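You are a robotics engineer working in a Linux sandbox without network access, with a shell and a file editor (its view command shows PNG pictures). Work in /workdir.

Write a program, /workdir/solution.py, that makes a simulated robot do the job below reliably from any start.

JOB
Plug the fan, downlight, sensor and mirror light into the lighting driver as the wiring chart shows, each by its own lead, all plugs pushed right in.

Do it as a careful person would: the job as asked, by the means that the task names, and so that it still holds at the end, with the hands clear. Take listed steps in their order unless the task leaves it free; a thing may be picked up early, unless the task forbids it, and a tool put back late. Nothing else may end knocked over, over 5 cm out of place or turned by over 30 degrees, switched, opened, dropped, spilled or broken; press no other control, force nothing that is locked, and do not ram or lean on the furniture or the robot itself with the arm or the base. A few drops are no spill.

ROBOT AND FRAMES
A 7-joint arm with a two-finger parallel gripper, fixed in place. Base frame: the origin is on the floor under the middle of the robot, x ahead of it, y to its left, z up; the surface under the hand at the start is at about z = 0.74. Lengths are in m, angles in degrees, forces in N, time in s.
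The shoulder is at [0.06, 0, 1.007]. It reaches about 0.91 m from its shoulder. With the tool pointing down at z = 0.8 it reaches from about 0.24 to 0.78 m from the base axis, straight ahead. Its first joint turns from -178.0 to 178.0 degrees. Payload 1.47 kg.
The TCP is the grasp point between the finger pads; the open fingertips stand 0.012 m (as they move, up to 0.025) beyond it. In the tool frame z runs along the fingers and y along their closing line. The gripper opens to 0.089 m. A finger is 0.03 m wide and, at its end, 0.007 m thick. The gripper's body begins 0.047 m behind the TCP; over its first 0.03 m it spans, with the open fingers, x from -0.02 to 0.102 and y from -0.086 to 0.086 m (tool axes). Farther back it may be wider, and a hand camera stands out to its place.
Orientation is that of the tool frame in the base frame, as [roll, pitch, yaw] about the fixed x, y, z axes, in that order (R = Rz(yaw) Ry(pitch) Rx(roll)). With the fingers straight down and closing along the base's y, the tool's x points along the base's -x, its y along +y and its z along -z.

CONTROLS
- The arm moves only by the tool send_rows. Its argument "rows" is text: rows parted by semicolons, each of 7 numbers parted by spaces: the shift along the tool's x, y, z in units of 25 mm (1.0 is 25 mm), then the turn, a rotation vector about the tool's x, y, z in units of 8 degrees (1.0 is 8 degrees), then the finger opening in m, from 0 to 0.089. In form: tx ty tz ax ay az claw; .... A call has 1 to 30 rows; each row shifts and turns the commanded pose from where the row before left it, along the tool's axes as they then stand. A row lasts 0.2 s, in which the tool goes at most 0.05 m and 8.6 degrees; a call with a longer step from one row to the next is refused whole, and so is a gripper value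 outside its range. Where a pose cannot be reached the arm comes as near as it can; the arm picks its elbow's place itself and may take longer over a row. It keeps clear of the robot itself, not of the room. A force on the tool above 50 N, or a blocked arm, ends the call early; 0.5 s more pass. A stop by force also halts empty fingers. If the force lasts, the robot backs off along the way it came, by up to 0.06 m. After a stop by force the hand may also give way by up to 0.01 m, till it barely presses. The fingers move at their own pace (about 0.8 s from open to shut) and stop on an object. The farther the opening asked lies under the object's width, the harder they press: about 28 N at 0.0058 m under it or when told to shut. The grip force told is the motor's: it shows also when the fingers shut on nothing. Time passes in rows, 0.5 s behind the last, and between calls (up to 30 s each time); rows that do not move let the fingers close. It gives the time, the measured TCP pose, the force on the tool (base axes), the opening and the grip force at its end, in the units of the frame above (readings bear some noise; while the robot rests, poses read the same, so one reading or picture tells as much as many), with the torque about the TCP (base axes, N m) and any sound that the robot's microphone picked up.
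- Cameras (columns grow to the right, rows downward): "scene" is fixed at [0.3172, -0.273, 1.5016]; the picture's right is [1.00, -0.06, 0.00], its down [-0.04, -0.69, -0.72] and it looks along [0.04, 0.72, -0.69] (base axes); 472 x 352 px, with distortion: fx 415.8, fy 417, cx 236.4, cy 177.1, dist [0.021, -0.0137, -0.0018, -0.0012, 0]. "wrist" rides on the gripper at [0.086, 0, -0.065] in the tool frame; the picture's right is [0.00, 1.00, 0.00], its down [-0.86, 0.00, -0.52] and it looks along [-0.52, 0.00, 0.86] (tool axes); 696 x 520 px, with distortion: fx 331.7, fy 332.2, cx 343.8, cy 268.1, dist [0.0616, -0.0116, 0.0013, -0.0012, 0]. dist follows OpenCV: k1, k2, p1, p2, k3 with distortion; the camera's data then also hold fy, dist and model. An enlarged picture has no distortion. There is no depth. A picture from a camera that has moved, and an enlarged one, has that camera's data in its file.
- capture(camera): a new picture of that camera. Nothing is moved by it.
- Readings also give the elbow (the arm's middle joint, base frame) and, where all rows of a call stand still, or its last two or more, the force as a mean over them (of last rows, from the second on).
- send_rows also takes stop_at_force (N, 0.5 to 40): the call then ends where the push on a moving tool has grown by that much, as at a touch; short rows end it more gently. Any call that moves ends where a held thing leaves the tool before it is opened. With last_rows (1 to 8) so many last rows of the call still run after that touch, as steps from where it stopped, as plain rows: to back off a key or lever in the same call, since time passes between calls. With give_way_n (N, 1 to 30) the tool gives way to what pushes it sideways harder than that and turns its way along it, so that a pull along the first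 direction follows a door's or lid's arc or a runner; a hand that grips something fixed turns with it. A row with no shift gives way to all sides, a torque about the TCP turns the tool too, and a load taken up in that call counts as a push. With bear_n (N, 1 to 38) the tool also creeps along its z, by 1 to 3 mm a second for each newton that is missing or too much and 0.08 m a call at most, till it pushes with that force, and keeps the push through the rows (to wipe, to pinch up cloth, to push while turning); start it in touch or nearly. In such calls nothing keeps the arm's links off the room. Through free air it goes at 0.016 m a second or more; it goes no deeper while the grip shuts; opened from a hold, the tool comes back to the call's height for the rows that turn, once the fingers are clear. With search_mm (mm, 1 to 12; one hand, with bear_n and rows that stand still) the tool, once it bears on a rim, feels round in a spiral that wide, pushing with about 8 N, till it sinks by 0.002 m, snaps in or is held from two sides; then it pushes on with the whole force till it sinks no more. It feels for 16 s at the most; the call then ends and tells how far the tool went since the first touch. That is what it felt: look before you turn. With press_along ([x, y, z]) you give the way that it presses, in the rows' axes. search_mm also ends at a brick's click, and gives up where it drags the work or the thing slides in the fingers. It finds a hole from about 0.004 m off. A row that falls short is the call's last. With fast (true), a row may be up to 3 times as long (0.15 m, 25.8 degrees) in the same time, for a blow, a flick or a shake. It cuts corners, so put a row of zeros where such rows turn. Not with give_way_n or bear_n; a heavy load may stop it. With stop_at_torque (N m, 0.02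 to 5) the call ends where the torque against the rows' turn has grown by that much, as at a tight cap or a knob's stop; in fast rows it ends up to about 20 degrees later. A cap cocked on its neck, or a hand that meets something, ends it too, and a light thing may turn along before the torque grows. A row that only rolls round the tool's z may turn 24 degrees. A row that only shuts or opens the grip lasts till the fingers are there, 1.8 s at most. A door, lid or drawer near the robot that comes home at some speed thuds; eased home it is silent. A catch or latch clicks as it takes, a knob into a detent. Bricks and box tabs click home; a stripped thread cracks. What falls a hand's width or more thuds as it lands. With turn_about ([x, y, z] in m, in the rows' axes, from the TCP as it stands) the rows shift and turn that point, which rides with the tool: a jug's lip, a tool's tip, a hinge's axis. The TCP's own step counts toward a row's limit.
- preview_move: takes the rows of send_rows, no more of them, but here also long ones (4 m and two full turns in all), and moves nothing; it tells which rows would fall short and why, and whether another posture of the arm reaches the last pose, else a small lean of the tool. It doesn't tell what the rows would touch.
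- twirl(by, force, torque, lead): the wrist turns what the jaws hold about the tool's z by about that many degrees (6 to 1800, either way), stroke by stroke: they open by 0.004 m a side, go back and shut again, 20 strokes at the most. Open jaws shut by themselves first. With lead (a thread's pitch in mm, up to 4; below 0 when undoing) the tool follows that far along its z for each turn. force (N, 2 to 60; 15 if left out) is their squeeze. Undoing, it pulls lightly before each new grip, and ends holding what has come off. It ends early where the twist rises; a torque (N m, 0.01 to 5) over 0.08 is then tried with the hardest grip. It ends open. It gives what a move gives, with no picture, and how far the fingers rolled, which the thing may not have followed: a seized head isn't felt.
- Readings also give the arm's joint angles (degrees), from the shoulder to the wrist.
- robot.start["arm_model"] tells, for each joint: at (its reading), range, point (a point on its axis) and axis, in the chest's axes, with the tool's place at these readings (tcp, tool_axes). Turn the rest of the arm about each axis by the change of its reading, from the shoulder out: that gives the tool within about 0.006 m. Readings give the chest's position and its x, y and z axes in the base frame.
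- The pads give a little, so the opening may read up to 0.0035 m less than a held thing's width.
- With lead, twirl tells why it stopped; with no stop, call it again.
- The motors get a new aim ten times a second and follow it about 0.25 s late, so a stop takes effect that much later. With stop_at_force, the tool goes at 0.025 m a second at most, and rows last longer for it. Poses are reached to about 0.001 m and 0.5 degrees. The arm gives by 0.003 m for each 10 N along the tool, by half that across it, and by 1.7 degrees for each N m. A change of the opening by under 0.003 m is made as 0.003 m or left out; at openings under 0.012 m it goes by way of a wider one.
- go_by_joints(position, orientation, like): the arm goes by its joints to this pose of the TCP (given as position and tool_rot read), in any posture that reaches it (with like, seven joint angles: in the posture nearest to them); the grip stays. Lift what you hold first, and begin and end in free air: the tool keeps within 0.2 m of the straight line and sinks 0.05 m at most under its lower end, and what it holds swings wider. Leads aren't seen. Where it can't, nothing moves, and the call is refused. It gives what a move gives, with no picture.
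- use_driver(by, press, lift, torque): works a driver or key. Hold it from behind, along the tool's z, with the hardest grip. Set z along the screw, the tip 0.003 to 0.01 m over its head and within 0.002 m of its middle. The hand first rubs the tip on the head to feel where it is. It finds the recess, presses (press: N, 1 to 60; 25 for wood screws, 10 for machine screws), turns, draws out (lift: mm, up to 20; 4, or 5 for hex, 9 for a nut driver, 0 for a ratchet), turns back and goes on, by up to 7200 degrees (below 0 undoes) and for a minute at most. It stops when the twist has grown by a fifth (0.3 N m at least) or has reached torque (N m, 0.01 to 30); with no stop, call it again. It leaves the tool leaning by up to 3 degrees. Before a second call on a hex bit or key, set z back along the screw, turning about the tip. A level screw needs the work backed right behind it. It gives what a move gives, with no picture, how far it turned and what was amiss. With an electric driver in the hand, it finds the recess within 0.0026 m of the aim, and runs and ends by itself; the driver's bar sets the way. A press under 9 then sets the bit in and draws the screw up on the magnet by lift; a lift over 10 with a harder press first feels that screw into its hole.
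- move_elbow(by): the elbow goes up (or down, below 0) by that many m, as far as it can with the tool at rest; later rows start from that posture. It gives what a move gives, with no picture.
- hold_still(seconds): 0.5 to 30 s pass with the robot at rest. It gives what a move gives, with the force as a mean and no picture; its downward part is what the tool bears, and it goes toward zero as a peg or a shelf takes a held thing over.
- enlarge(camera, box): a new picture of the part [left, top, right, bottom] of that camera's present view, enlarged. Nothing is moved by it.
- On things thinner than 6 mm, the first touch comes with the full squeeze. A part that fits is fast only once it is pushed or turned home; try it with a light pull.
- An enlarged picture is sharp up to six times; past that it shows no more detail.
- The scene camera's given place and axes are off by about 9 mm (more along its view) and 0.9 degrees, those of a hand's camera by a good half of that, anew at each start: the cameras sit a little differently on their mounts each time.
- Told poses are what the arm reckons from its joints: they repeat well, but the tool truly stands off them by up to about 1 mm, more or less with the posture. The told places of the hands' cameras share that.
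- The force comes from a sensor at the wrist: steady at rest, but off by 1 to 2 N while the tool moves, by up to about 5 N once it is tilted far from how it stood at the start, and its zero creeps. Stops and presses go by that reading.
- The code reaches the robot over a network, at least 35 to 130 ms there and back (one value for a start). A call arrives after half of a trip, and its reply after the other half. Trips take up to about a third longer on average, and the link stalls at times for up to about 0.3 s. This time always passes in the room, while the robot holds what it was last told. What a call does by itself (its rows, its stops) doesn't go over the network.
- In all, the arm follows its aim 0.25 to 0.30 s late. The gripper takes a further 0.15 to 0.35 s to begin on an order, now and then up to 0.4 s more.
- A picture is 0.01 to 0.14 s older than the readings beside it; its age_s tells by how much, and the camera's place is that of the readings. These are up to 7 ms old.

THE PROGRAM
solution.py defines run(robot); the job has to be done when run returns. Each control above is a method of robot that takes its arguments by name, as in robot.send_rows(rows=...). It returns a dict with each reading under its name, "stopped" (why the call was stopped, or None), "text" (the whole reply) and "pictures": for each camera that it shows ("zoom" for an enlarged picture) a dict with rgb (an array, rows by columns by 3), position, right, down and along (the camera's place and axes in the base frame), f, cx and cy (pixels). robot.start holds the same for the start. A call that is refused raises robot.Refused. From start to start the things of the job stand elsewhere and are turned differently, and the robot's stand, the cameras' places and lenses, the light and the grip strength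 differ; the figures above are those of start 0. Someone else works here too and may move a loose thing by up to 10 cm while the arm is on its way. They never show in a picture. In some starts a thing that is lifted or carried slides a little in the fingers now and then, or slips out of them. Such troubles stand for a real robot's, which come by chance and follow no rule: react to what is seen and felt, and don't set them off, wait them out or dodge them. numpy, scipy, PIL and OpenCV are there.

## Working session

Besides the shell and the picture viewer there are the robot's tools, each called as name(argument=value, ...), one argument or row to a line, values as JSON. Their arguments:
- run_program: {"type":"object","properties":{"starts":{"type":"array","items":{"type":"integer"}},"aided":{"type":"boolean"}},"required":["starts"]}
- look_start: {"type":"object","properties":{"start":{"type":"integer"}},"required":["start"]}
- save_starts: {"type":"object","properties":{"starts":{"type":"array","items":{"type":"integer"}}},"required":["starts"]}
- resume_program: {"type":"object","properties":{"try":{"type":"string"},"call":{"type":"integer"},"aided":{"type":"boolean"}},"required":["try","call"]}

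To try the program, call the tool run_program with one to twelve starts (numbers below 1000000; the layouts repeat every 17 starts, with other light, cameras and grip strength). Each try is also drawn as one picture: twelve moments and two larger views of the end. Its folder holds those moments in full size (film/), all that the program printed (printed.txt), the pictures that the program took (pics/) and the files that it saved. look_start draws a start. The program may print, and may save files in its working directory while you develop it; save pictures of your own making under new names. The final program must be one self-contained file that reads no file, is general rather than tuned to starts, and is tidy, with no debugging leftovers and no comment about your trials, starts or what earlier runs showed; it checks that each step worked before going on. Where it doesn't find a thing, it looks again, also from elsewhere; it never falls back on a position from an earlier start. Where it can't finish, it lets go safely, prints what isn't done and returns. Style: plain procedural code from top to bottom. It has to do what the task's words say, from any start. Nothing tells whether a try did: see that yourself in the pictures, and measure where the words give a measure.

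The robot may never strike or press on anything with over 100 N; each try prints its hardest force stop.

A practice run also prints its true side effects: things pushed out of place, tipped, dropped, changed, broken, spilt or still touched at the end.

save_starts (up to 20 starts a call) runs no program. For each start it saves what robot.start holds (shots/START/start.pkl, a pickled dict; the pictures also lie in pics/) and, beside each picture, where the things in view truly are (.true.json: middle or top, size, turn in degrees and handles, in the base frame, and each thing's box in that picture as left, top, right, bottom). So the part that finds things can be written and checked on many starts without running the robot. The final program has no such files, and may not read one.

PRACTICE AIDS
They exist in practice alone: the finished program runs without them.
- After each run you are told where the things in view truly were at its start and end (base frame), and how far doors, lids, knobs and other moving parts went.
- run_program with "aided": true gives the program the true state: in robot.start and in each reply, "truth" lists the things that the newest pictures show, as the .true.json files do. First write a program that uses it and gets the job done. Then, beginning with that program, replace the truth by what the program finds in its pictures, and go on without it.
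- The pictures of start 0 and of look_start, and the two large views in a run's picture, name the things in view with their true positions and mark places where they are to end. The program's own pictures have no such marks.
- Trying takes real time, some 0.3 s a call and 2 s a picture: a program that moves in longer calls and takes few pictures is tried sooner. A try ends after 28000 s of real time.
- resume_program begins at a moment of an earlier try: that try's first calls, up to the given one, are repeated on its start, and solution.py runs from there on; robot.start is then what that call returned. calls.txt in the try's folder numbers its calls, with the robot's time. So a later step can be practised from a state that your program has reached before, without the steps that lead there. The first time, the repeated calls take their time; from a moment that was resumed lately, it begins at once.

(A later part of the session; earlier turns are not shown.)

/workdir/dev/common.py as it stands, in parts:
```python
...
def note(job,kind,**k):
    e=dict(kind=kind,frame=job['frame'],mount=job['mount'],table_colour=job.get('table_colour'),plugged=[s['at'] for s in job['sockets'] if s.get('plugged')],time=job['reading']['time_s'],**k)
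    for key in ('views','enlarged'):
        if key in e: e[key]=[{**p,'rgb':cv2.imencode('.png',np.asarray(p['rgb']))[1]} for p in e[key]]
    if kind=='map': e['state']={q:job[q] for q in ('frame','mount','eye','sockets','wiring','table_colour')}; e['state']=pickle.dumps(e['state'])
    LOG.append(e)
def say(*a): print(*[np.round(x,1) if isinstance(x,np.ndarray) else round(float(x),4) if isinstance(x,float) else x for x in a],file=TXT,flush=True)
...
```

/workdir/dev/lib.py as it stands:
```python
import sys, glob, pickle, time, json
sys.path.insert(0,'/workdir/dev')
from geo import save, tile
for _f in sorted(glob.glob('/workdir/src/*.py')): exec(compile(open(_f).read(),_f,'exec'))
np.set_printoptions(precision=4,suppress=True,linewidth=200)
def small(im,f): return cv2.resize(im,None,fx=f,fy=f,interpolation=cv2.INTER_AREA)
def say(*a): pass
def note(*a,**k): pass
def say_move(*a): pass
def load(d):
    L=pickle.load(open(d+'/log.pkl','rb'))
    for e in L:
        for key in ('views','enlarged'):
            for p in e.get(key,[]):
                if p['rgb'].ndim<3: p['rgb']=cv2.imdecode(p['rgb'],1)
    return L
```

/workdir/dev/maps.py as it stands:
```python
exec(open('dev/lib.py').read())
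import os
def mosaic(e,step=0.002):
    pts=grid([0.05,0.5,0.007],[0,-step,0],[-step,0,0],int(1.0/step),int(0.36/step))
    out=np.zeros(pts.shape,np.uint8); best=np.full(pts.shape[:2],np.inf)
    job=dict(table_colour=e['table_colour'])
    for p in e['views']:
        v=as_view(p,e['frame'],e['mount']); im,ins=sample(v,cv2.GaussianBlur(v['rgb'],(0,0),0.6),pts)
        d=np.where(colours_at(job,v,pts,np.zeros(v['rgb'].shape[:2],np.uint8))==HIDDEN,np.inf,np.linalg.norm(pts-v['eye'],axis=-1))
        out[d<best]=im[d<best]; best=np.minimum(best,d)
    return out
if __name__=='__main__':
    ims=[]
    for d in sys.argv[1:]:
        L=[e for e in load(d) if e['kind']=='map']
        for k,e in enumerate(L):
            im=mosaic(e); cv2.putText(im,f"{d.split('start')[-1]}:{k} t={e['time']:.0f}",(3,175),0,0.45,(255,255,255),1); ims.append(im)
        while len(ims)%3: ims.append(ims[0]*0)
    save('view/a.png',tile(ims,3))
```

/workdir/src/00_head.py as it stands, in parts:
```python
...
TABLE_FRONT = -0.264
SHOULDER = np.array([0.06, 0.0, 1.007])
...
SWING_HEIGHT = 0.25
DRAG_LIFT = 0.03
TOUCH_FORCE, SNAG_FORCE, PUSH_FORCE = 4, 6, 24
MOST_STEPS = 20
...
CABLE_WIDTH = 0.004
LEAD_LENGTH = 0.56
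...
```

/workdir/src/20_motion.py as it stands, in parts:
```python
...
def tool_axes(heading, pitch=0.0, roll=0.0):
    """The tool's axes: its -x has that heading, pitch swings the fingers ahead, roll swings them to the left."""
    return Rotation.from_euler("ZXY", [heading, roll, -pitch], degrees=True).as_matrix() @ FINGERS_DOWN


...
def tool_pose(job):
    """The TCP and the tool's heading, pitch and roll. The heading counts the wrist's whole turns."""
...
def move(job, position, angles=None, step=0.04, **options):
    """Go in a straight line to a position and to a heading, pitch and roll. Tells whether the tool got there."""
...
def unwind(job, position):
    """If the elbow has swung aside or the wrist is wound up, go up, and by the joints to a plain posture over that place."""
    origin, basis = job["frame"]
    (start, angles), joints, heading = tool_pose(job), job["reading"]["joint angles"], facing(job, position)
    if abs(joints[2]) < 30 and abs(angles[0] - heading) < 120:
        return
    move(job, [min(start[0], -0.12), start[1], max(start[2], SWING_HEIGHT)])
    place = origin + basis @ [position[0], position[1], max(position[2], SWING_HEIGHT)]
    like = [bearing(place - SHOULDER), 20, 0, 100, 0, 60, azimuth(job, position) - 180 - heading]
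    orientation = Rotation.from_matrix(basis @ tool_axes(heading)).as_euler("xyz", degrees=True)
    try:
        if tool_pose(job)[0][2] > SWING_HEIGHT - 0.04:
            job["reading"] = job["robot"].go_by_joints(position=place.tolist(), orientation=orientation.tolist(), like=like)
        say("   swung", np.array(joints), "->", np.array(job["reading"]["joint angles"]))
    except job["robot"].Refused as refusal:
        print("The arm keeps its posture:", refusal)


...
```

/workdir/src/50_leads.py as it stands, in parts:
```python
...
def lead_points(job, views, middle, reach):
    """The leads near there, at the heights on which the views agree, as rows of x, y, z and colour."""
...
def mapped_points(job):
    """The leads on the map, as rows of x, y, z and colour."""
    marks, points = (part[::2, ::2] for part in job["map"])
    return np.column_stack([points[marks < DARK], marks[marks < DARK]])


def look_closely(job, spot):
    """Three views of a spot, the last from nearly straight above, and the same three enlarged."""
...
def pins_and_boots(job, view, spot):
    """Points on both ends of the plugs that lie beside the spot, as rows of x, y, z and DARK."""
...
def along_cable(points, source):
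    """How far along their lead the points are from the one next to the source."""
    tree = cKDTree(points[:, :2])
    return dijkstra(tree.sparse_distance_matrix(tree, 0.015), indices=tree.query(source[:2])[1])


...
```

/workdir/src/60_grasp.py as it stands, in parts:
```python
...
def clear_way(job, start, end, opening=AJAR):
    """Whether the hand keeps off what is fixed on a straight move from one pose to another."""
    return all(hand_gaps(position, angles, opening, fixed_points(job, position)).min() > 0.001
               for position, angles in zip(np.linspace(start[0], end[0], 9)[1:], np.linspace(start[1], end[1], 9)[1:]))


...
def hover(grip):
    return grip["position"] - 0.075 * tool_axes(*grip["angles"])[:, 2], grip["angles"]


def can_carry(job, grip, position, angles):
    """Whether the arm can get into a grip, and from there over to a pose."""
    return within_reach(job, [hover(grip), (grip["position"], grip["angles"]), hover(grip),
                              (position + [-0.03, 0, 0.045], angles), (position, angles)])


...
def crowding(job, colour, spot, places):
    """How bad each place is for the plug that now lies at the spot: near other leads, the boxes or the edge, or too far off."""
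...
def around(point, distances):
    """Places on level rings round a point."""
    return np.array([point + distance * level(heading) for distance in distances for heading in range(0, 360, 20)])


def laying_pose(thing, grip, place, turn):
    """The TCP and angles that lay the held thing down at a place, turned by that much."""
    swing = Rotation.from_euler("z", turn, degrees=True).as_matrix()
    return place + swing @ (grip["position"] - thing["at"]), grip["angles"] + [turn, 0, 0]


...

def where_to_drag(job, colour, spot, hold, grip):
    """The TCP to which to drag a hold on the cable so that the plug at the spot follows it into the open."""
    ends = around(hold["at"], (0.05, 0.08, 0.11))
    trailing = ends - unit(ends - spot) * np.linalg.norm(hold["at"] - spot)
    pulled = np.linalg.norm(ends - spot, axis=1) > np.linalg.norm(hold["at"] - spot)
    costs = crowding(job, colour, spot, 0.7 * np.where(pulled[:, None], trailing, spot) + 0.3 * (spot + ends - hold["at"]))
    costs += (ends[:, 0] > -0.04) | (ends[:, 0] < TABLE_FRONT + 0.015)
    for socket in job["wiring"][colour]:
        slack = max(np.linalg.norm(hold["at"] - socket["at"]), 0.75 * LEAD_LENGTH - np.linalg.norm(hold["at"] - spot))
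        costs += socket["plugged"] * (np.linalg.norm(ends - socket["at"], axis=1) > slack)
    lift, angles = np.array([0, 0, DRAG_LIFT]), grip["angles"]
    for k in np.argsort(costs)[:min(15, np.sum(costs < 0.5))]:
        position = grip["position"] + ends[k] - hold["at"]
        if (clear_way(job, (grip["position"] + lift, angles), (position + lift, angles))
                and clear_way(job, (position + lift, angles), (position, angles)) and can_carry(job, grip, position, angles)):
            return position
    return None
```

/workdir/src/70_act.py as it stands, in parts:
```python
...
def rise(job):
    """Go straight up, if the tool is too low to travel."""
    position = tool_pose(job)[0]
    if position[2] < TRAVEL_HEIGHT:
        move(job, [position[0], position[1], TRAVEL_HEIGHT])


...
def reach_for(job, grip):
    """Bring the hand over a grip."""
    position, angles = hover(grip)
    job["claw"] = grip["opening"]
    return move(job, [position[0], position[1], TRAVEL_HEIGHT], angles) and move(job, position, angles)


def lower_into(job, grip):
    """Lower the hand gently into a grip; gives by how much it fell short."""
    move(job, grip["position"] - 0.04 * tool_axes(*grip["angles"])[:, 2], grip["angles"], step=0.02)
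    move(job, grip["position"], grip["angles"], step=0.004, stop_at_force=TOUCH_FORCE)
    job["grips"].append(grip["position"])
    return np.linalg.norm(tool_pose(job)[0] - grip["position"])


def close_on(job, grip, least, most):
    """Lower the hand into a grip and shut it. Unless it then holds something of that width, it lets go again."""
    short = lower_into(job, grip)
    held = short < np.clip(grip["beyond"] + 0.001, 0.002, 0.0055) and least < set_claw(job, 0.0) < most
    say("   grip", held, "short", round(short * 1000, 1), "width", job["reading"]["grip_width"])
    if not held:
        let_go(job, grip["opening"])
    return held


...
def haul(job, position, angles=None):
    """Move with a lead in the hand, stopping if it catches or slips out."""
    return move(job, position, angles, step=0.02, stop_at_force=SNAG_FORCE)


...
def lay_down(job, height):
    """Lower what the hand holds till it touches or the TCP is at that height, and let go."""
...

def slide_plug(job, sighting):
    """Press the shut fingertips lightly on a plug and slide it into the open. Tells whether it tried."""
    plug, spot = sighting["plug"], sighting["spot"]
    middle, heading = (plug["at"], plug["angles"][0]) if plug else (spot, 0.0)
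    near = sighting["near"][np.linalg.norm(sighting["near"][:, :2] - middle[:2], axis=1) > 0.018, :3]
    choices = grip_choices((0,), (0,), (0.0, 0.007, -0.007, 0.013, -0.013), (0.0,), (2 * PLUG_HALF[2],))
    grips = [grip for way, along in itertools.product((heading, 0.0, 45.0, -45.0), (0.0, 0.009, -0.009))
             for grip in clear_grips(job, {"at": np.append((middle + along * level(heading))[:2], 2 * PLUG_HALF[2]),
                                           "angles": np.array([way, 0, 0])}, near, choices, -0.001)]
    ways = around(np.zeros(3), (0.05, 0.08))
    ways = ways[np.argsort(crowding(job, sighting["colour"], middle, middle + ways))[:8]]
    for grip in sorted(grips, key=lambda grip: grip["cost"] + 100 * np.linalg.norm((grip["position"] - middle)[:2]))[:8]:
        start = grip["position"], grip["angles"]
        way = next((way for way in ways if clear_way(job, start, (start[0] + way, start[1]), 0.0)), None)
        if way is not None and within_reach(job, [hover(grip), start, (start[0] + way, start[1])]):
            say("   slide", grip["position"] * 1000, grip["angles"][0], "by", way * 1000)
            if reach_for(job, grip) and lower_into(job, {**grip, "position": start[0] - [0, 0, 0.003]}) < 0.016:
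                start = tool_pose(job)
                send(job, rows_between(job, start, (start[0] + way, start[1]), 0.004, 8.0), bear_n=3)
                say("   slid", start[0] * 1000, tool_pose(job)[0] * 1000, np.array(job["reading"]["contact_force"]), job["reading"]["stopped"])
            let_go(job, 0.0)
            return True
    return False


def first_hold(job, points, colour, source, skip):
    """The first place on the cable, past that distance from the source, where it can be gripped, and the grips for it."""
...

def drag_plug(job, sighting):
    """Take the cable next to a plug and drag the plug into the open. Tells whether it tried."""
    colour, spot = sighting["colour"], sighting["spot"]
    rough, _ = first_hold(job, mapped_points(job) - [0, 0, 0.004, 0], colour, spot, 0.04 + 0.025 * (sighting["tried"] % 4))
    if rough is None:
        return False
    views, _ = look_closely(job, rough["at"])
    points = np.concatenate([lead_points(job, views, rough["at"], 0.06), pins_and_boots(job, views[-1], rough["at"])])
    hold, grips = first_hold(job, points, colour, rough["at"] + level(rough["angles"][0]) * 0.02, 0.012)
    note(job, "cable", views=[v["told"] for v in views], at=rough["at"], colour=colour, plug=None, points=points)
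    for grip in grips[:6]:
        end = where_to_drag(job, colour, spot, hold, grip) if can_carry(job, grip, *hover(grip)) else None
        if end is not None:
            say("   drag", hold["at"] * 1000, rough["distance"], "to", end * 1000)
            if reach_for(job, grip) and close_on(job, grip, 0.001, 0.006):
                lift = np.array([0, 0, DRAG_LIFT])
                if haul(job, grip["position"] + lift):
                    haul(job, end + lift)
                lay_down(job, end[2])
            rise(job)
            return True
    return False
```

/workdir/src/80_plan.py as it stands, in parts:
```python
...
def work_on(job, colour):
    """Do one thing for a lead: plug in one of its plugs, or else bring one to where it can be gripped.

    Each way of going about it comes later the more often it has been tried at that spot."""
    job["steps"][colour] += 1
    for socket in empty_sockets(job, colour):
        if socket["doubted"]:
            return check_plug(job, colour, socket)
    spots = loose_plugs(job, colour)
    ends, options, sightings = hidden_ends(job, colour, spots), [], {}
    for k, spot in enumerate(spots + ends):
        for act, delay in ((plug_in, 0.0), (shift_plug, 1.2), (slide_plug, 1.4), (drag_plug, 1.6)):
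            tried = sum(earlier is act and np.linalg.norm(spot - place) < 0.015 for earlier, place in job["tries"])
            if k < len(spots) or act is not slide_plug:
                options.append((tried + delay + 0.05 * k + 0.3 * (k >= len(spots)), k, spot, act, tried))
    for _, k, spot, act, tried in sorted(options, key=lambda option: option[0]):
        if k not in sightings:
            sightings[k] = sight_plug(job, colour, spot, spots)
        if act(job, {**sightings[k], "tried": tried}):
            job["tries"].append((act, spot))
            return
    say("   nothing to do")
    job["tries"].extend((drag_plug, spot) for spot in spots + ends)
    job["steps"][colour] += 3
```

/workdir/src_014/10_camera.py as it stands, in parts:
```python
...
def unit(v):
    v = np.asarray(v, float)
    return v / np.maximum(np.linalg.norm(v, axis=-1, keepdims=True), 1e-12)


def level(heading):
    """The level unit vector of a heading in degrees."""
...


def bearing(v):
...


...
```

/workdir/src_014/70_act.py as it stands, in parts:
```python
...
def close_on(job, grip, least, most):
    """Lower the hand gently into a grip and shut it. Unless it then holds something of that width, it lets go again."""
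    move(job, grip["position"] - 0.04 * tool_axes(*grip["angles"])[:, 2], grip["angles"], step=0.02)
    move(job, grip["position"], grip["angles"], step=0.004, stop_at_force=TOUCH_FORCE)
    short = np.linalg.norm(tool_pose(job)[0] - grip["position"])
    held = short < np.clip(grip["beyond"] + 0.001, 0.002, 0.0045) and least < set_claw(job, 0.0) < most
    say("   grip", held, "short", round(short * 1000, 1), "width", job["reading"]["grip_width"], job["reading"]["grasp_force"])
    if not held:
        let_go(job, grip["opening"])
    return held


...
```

run_program(
  starts=[3,10,14,16],
  aided=true,
)

```text
start 3: the program ran to its end; ended at 126 s after 84 calls; force stops 0; side effects: none; picture: runs/015_start3/film.png
truly, at the start (base frame, m): blue lead middle [0.519, 0.256, 0.743]; blue plug middle [0.41, 0.327, 0.747], turned -115.0 degrees; blue plug middle [0.42, 0.37, 0.747], turned 90.0 degrees; yellow lead middle [0.202, 0.402, 0.743]; yellow plug middle [0.29, 0.281, 0.747], turned -165.0 degrees; yellow plug middle [0.318, 0.315, 0.747], turned -118.0 degrees; red lead middle [0.211, 0.473, 0.743]; red plug middle [0.31, 0.376, 0.747], turned -46.0 degrees; red plug middle [0.347, 0.4, 0.747], turned 141.0 degrees; green lead middle [0.446, 0.078, 0.743]; green plug middle [0.354, 0.193, 0.747], turned -90.0 degrees; green plug middle [0.392, 0.215, 0.747], turned -141.0 degrees
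truly, at the end (base frame, m): blue lead middle [0.516, 0.253, 0.743]; blue plug middle [0.41, 0.327, 0.747], turned -115.0 degrees; blue plug middle [0.407, 0.356, 0.747], turned 33.0 degrees; yellow lead middle [0.202, 0.401, 0.743]; yellow plug middle [0.29, 0.281, 0.747], turned -157.0 degrees; yellow plug middle [0.318, 0.315, 0.747], turned -108.0 degrees; red lead middle [0.211, 0.469, 0.743]; red plug middle [0.31, 0.376, 0.747], turned -41.0 degrees; red plug middle [0.343, 0.389, 0.747], turned 145.0 degrees; green lead middle [0.446, 0.078, 0.743]; green plug middle [0.354, 0.193, 0.747], turned -90.0 degrees; green plug middle [0.392, 0.215, 0.747], turned -141.0 degrees

start 10: the program ran to its end; ended at 119 s after 84 calls; force stops 0; side effects: none; picture: runs/015_start10/film.png
truly, at the start (base frame, m): blue lead middle [0.525, 0.252, 0.743]; blue plug middle [0.405, 0.314, 0.747], turned -121.0 degrees; blue plug middle [0.417, 0.356, 0.747], turned 139.0 degrees; yellow lead middle [0.019, 0.475, 0.743]; yellow plug middle [0.125, 0.373, 0.747], turned -117.0 degrees; yellow plug middle [0.151, 0.409, 0.747], turned 76.0 degrees; red lead middle [0.184, 0.544, 0.743]; red plug middle [0.249, 0.412, 0.747], turned 32.0 degrees; red plug middle [0.285, 0.437, 0.747], turned 68.0 degrees; green lead middle [0.334, 0.194, 0.743]; green plug middle [0.278, 0.33, 0.747], turned -90.0 degrees; green plug middle [0.321, 0.34, 0.747], turned -157.0 degrees
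truly, at the end (base frame, m): blue lead middle [0.521, 0.249, 0.743]; blue plug middle [0.402, 0.309, 0.747], turned -69.0 degrees; blue plug middle [0.402, 0.34, 0.747], turned 140.0 degrees; yellow lead middle [0.019, 0.475, 0.743]; yellow plug middle [0.125, 0.373, 0.747], turned -117.0 degrees; yellow plug middle [0.151, 0.409, 0.747], turned 76.0 degrees; red lead middle [0.192, 0.535, 0.743]; red plug middle [0.25, 0.412, 0.747], turned -54.0 degrees; red plug middle [0.292, 0.415, 0.747], turned 124.0 degrees; green lead middle [0.334, 0.194, 0.743]; green plug middle [0.278, 0.33, 0.747], turned -90.0 degrees; green plug middle [0.321, 0.34, 0.747], turned -157.0 degrees

start 14: the program ran to its end; ended at 121 s after 79 calls; force stops 0; side effects: none; picture: runs/015_start14/film.png
truly, at the start (base frame, m): blue lead middle [0.519, 0.254, 0.743]; blue plug middle [0.42, 0.363, 0.747], turned -12.0 degrees; blue plug middle [0.457, 0.388, 0.747], turned -35.0 degrees; yellow lead middle [0.157, 0.431, 0.743]; yellow plug middle [0.249, 0.316, 0.747], turned -124.0 degrees; yellow plug middle [0.279, 0.349, 0.747], turned 69.0 degrees; red lead middle [0.227, 0.537, 0.743]; red plug middle [0.338, 0.441, 0.747], turned 54.0 degrees; red plug middle [0.362, 0.478, 0.747], turned 91.0 degrees; green lead middle [0.442, 0.168, 0.743]; green plug middle [0.339, 0.274, 0.747], turned -85.0 degrees; green plug middle [0.375, 0.299, 0.747], turned -135.0 degrees
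truly, at the end (base frame, m): blue lead middle [0.517, 0.25, 0.743]; blue plug middle [0.4, 0.344, 0.747], turned -72.0 degrees; blue plug middle [0.448, 0.38, 0.747], turned -176.0 degrees; yellow lead middle [0.157, 0.431, 0.743]; yellow plug middle [0.249, 0.316, 0.747], turned -124.0 degrees; yellow plug middle [0.279, 0.349, 0.747], turned 69.0 degrees; red lead middle [0.222, 0.535, 0.743]; red plug middle [0.318, 0.42, 0.747], turned -1.0 degrees; red plug middle [0.355, 0.471, 0.747], turned 61.0 degrees; green lead middle [0.442, 0.168, 0.743]; green plug middle [0.339, 0.274, 0.747], turned -85.0 degrees; green plug middle [0.375, 0.299, 0.747], turned -135.0 degrees

start 16: the program ran to its end; ended at 111 s after 84 calls; force stops 1, the hardest at 50 N; side effects: none; picture: runs/015_start16/film.png
truly, at the start (base frame, m): blue lead middle [0.45, -0.13, 0.745]; blue plug middle [0.473, 0.015, 0.747], turned -67.0 degrees; blue plug middle [0.514, 0.003, 0.747], turned 4.0 degrees; yellow lead middle [0.426, 0.232, 0.745]; yellow plug middle [0.388, 0.093, 0.747], turned 56.0 degrees; yellow plug middle [0.431, 0.086, 0.747], turned 30.0 degrees; red lead middle [0.401, 0.325, 0.743]; red plug middle [0.441, 0.184, 0.747], turned -9.0 degrees; red plug middle [0.481, 0.202, 0.747], turned 113.0 degrees; green lead middle [0.421, -0.131, 0.744]; green plug middle [0.312, -0.032, 0.747], turned -91.0 degrees; green plug middle [0.348, -0.004, 0.747], turned -139.0 degrees; wiring chart middle [0.802, 0.155, 0.873], turned -89.0 degrees
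truly, at the end (base frame, m): blue lead middle [0.448, -0.13, 0.745]; blue plug middle [0.459, 0.018, 0.747], turned -53.0 degrees; blue plug middle [0.509, 0.003, 0.747], turned 4.0 degrees; yellow lead middle [0.421, 0.231, 0.746]; yellow plug middle [0.387, 0.092, 0.747], turned 91.0 degrees; yellow plug middle [0.431, 0.086, 0.747], turned 18.0 degrees; red lead middle [0.395, 0.319, 0.743]; red plug middle [0.4, 0.163, 0.747], turned 17.0 degrees; red plug middle [0.476, 0.198, 0.747], turned 114.0 degrees; green lead middle [0.421, -0.132, 0.744]; green plug middle [0.312, -0.032, 0.747], turned -101.0 degrees; green plug middle [0.348, -0.004, 0.747], turned -62.0 degrees
```

```bash
cd /workdir; for s in 3 10 14 16; do echo == $s; cut -c1-220 runs/015_start$s/log.txt; done; grep -n "force" runs/015_start16/calls.txt | grep -v stop_at_force | head; python3 dev/maps.py runs/015_start{3,10,14,16}
```

```text
== 3
   swung [ 127.   -24.5  -67.6  114.7  -45.9   49.6 -137.4] -> [  62.8  -16.1  -29.6  119.2   -8.    75.  -162.8]
map 0 t 47 in 0
   swung [  14.2   31.3   37.8   91.9  -18.2   70.1 -159.6] -> [  74.8  -13.1  -26.2  125.4   -6.6   66.6 -164.1]
  blue [-16.2 -24.2] [-17.0, -25.0, 7.0] [120.0, 0.0, -1.0] -> 0.069
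   slide [-23.6 -24.5  39. ] 0.0 by [-80.   0.   0.]
   slid [-23.1 -23.9  38.2] [-103.5  -24.1   28.2] [ 0.   0.  -0.1] None
True
   swung [ -55.4    9.   102.7  132.4  -11.4   49.9 -170.2] -> [  62.9  -16.   -29.6  119.2   -8.3   75.1 -162.8]
map 1 t 88 in 0
   swung [   9.1   51.    66.    83.4  -40.6   85.9 -146.9] -> [  79.8  -11.   -22.2  124.1   -4.3   66.2 -165.3]
  red [-47.2  48.8] [-46.0, 47.0, 7.0] [-79.0, 0.0, 0.0] -> 0.326
   slide [-46.3  47.1  39. ] -79.14 by [-38.3 -32.1   0. ]
   slid [-47.4  48.3  38.1] [-85.9  14.9  32.8] [-0.1  0.1  0. ] None
True
map 2 t 126 in 0
real 121 maps 3
== 10
   swung [ 132.9  -19.4  -69.6  112.5  -42.3   49.7 -134.1] -> [  69.   -18.1  -28.5  120.8   -8.7   75.6 -162.1]
map 0 t 44 in 0
   swung [  10.6   33.1   41.6   91.2  -20.4   72.3 -158.6] -> [  74.   -13.1  -26.6  125.3   -6.5   66.7 -164.6]
  blue [-27.6 -82.5] [-28.0, -83.0, 7.0] [119.0, 0.0, -1.0] -> 0.069
   slide [-27.7 -82.7  39. ] 0.0 by [-80.   0.   0.]
   slid [-26.8 -82.8  37.5] [-107.2  -82.4   31.5] [-0.1  0.1  0.1] None
True
   swung [ 138.3  -52.2  -80.7  129.4  -54.8   72.7 -139.5] -> [  69.1  -18.6  -28.6  121.2   -9.    75.2 -162.2]
map 1 t 85 in 0
  red [-62.8  68.4] [-63.0, 67.0, 7.0] [-100.0, 0.0, 0.0] -> 0.325
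   slide [-63.3  67.4  39. ] -99.5826 by [-25.  -43.3   0. ]
   slid [-63.1  68.3  37.9] [-88.2  24.9  38. ] [-0.8  1.6  2.9] None
True
   swung [ 92.4   3.4 -34.1 127.1   2.6  49.9 -69.1] -> [  90.3   -5.3  -14.4  110.5   -1.5   74.6 -148.7]
map 2 t 119 in 0
real 115 maps 3
== 14
map 0 t 44 in 0
  blue [-27.6 -89.4] [-28.0, -88.0, 7.0] [79.0, 0.0, -1.0] -> 0.069
   slide [-27.5 -88.3  39. ] -360.0 by [-80.   0.   0.]
   slid [-26.3 -88.5  38.3] [-106.   -88.2   38.3] [1.  2.1 3.1] None
True
   swung [ 75.4   7.4 -31.9 122.9   5.   50.8 175.9] -> [  59.6   -6.6  -21.4  111.6   -2.4   74.7 -168.2]
map 1 t 92 in 0
  red [-30.7  41.7] [-31.0, 43.0, 7.0] [-77.0, 0.0, 2.0] -> 0.325
   slide [-30.7  42.6  39. ] 0.0 by [-80.   0.   0.]
   slid [-31.2  42.5  38.1] [-111.2   42.3   38.3] [0.9 1.4 2.8] None
True
map 2 t 120 in 0
real 123 maps 3
== 16
   swung [  57.6  -24.3  -38.7  125.2  -40.    49.7 -132.1] -> [  31.4  -35.2  -31.2  131.4  -17.5   80.3 -152.5]
map 0 t 43 in 0
   swung [ 120.5  -27.5 -114.1  110.7  -26.5   65.6 -152.1] -> [  38.8  -30.1  -32.6  136.6  -16.6   70.3 -154.8]
  blue [-10.8 -86.9] [-11.0, -86.0, 7.0] [78.0, 0.0, -1.0] -> 0.069
   slide [-23.9 -86.4  39. ] 0.0 by [-80.   0.   0.]
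   slid [-23.  -85.5  38.9] [-84.6 -86.1  38.8] [-0.3 -0.1  1.5] stopped in row 17: the force on the tool passed its limit at 50 N (the readings are from after the stop); the commanded pose is now the measured one
True
   swung [  69.   -27.2  -65.9  141.   -30.7   54.4 -155.4] -> [  31.2  -35.4  -30.9  131.5  -17.6   80.2 -152.4]
map 1 t 77 in 0
  red [-43.8 112.1] [-43.0, 112.0, 7.0] [-66.0, 0.0, 4.0] -> 0.326
   slide [-43.5 112.4  39. ] -65.5151 by [-61.3 -51.4   0. ]
   slid [-43.2 113.5  38.6] [-105.    61.2   30.6] [1.7 0.1 2.2] None
True
   swung [ 56.4 -10.6 -33.3 140.3  -7.9  48.7 -85.6] -> [  41.9  -15.2   -5.4  120.6   -1.6   74.5 -142.8]
map 2 t 111 in 0
real 122 maps 3
```

View /workdir/view/a.png

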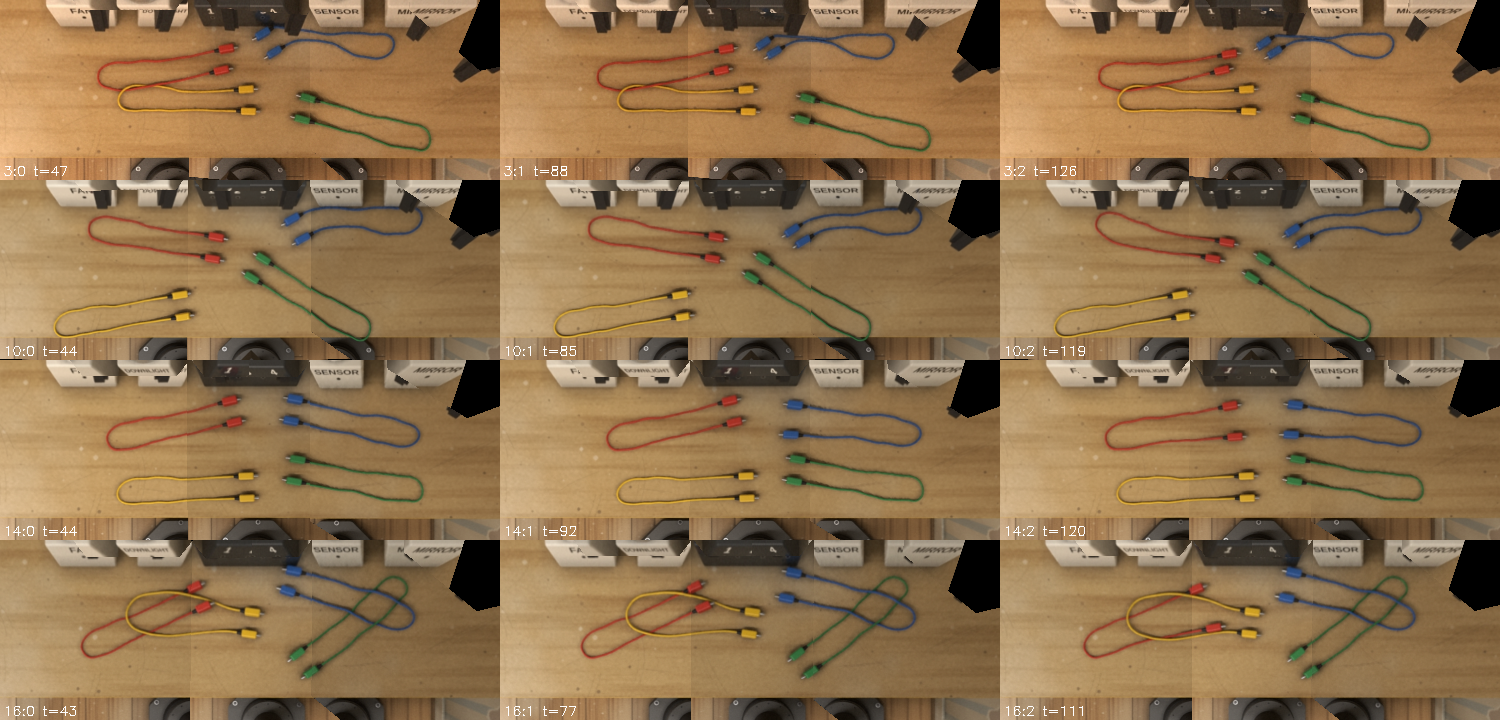

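```bash
cd /workdir; python3 - <<'E'
import re
def sub(f,a,b):
    s=open(f).read(); assert s.count(a)>=1,(f,a); open(f,'w').write(s.replace(a,b,1))
def cut(f,name,new=''):
    s=open(f).read(); m=re.search(r'^def '+name+r'\(.*?(?=^def |\Z)',s,re.S|re.M); assert m,name
    open(f,'w').write(s[:m.start()]+(new.strip('\n')+'\n\n\n' if new else '')+s[m.end():])
cut('src/70_act.py','slide_plug')
cut('src/70_act.py','lower_into')
sub('src/70_act.py','''    """Lower the hand into a grip and shut it. Unless it then holds something of that width, it lets go again."""
    short = lower_into(job, grip)
''','''    """Lower the hand gently into a grip and shut it. Unless it then holds something of that width, it lets go again."""
    job["grips"].append(grip["position"])
    move(job, grip["position"] - 0.04 * tool_axes(*grip["angles"])[:, 2], grip["angles"], step=0.02)
    move(job, grip["position"], grip["angles"], step=0.004, stop_at_force=TOUCH_FORCE)
    short = np.linalg.norm(tool_pose(job)[0] - grip["position"])
''')
cut('src/60_grasp.py','where_to_drag','''
def where_to_drag(job, colour, spot, hold, grip):
    """The pose to which to take a hold on the cable so that the plug at the spot follows it into the open.

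    A plug near the hold goes along as if the cable were stiff; a far one only trails behind."""
    ends, turns = zip(*itertools.product(around(hold["at"], (0.04, 0.07, 0.1, 0.14)), (0.0, 40.0, -40.0)))
    ends, turns, reach = np.array(ends), np.array(turns), np.linalg.norm(spot - hold["at"])
    stiff = ends + Rotation.from_euler("z", turns[:, None], degrees=True).apply(spot - hold["at"])
    trailing = ends + unit(spot - ends) * np.minimum(reach, np.linalg.norm(spot - ends, axis=1, keepdims=True))
    share = 0.8 * np.exp(-(hold["distance"] / 0.14) ** 2)
    costs = crowding(job, colour, spot, share * stiff + (1 - share) * trailing) + np.abs(turns) * 0.0001
    costs += (ends[:, 0] > -0.05) | (ends[:, 0] < TABLE_FRONT + 0.02)
    points = mapped_points(job)
    cable = np.append(points[points[:, 3] == colour, :3], [hold["at"]], 0)
    for socket in job["wiring"][colour]:
        if socket["plugged"]:
            length = min(along_cable(cable, socket["at"])[-1], LEAD_LENGTH - hold["distance"])
            slack = max(0.9 * length, np.linalg.norm(hold["at"] + hold["lift"] - socket["at"]))
            costs += np.linalg.norm(ends + hold["lift"] - socket["at"], axis=1) > slack
    for k in np.argsort(costs)[:min(20, np.sum(costs < 0.5))]:
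        position, angles = laying_pose(hold, grip, ends[k], turns[k])
        if (clear_way(job, (grip["position"] + hold["lift"], grip["angles"]), (position + hold["lift"], angles))
                and clear_way(job, (position + hold["lift"], angles), (position, angles)) and can_carry(job, grip, position, angles)):
            return position, angles
    return None
''')
cut('src/70_act.py','drag_plug','''
def drag_plug(job, sighting):
    """Take the cable next to a plug and drag the plug into the open. Tells whether it tried."""
    colour, spot = sighting["colour"], sighting["spot"]
    rough, _ = first_hold(job, mapped_points(job) - [0, 0, 0.004, 0], colour, spot, 0.04 + 0.025 * (sighting["tried"] % 4))
    if rough is None:
        say("   no rough hold")
        return False
    views, _ = look_closely(job, rough["at"])
    points = np.concatenate([lead_points(job, views, rough["at"], 0.06), pins_and_boots(job, views[-1], rough["at"])])
    hold, grips = first_hold(job, points, colour, rough["at"] + level(rough["angles"][0]) * 0.02, 0.012)
    note(job, "cable", views=[v["told"] for v in views], at=rough["at"], colour=colour, plug=None, points=points)
    if hold is None:
        say("   no hold", rough["at"] * 1000)
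        return False
    hold["distance"] += rough["distance"] - 0.02
    hold["lift"] = np.array([0, 0, np.clip(0.7 * hold["distance"], 0.04, 0.1)])
    for grip in grips[:6]:
        laying = can_carry(job, grip, *hover(grip)) and where_to_drag(job, colour, spot, hold, grip)
        if laying:
            say("   drag", hold["at"] * 1000, round(hold["distance"], 3), "to", laying[0] * 1000, laying[1][0] - grip["angles"][0])
            if reach_for(job, grip) and close_on(job, grip, 0.001, 0.006):
                if haul(job, grip["position"] + hold["lift"]):
                    haul(job, laying[0] + hold["lift"], laying[1])
                lay_down(job, laying[0][2] - hold["at"][2] + CABLE_WIDTH)
            rise(job)
            return True
    say("   no drag", hold["at"] * 1000, len(grips))
    return False
''')
sub('src/80_plan.py','(shift_plug, 1.2), (slide_plug, 1.4), (drag_plug, 1.6))','(shift_plug, 1.2), (drag_plug, 1.5))')
sub('src/80_plan.py','''            if k < len(spots) or act is not slide_plug:
                options.append''','''            options.append''')
sub('src/00_head.py','DRAG_LIFT = 0.03\n','')
sub('src/20_motion.py','''    if abs(joints[2]) < 30 and abs(angles[0] - heading) < 120:''','''    if abs(joints[0] - bearing(job["reading"]["position"] - SHOULDER)) < 45 and abs(angles[0] - heading) < 120:''')
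sub('src/20_motion.py','''        say("   swung", np.array(joints), "->", np.array(job["reading"]["joint angles"]))
''','')
E
dev/build.sh dev/common.py
```

```text
(no output)
```

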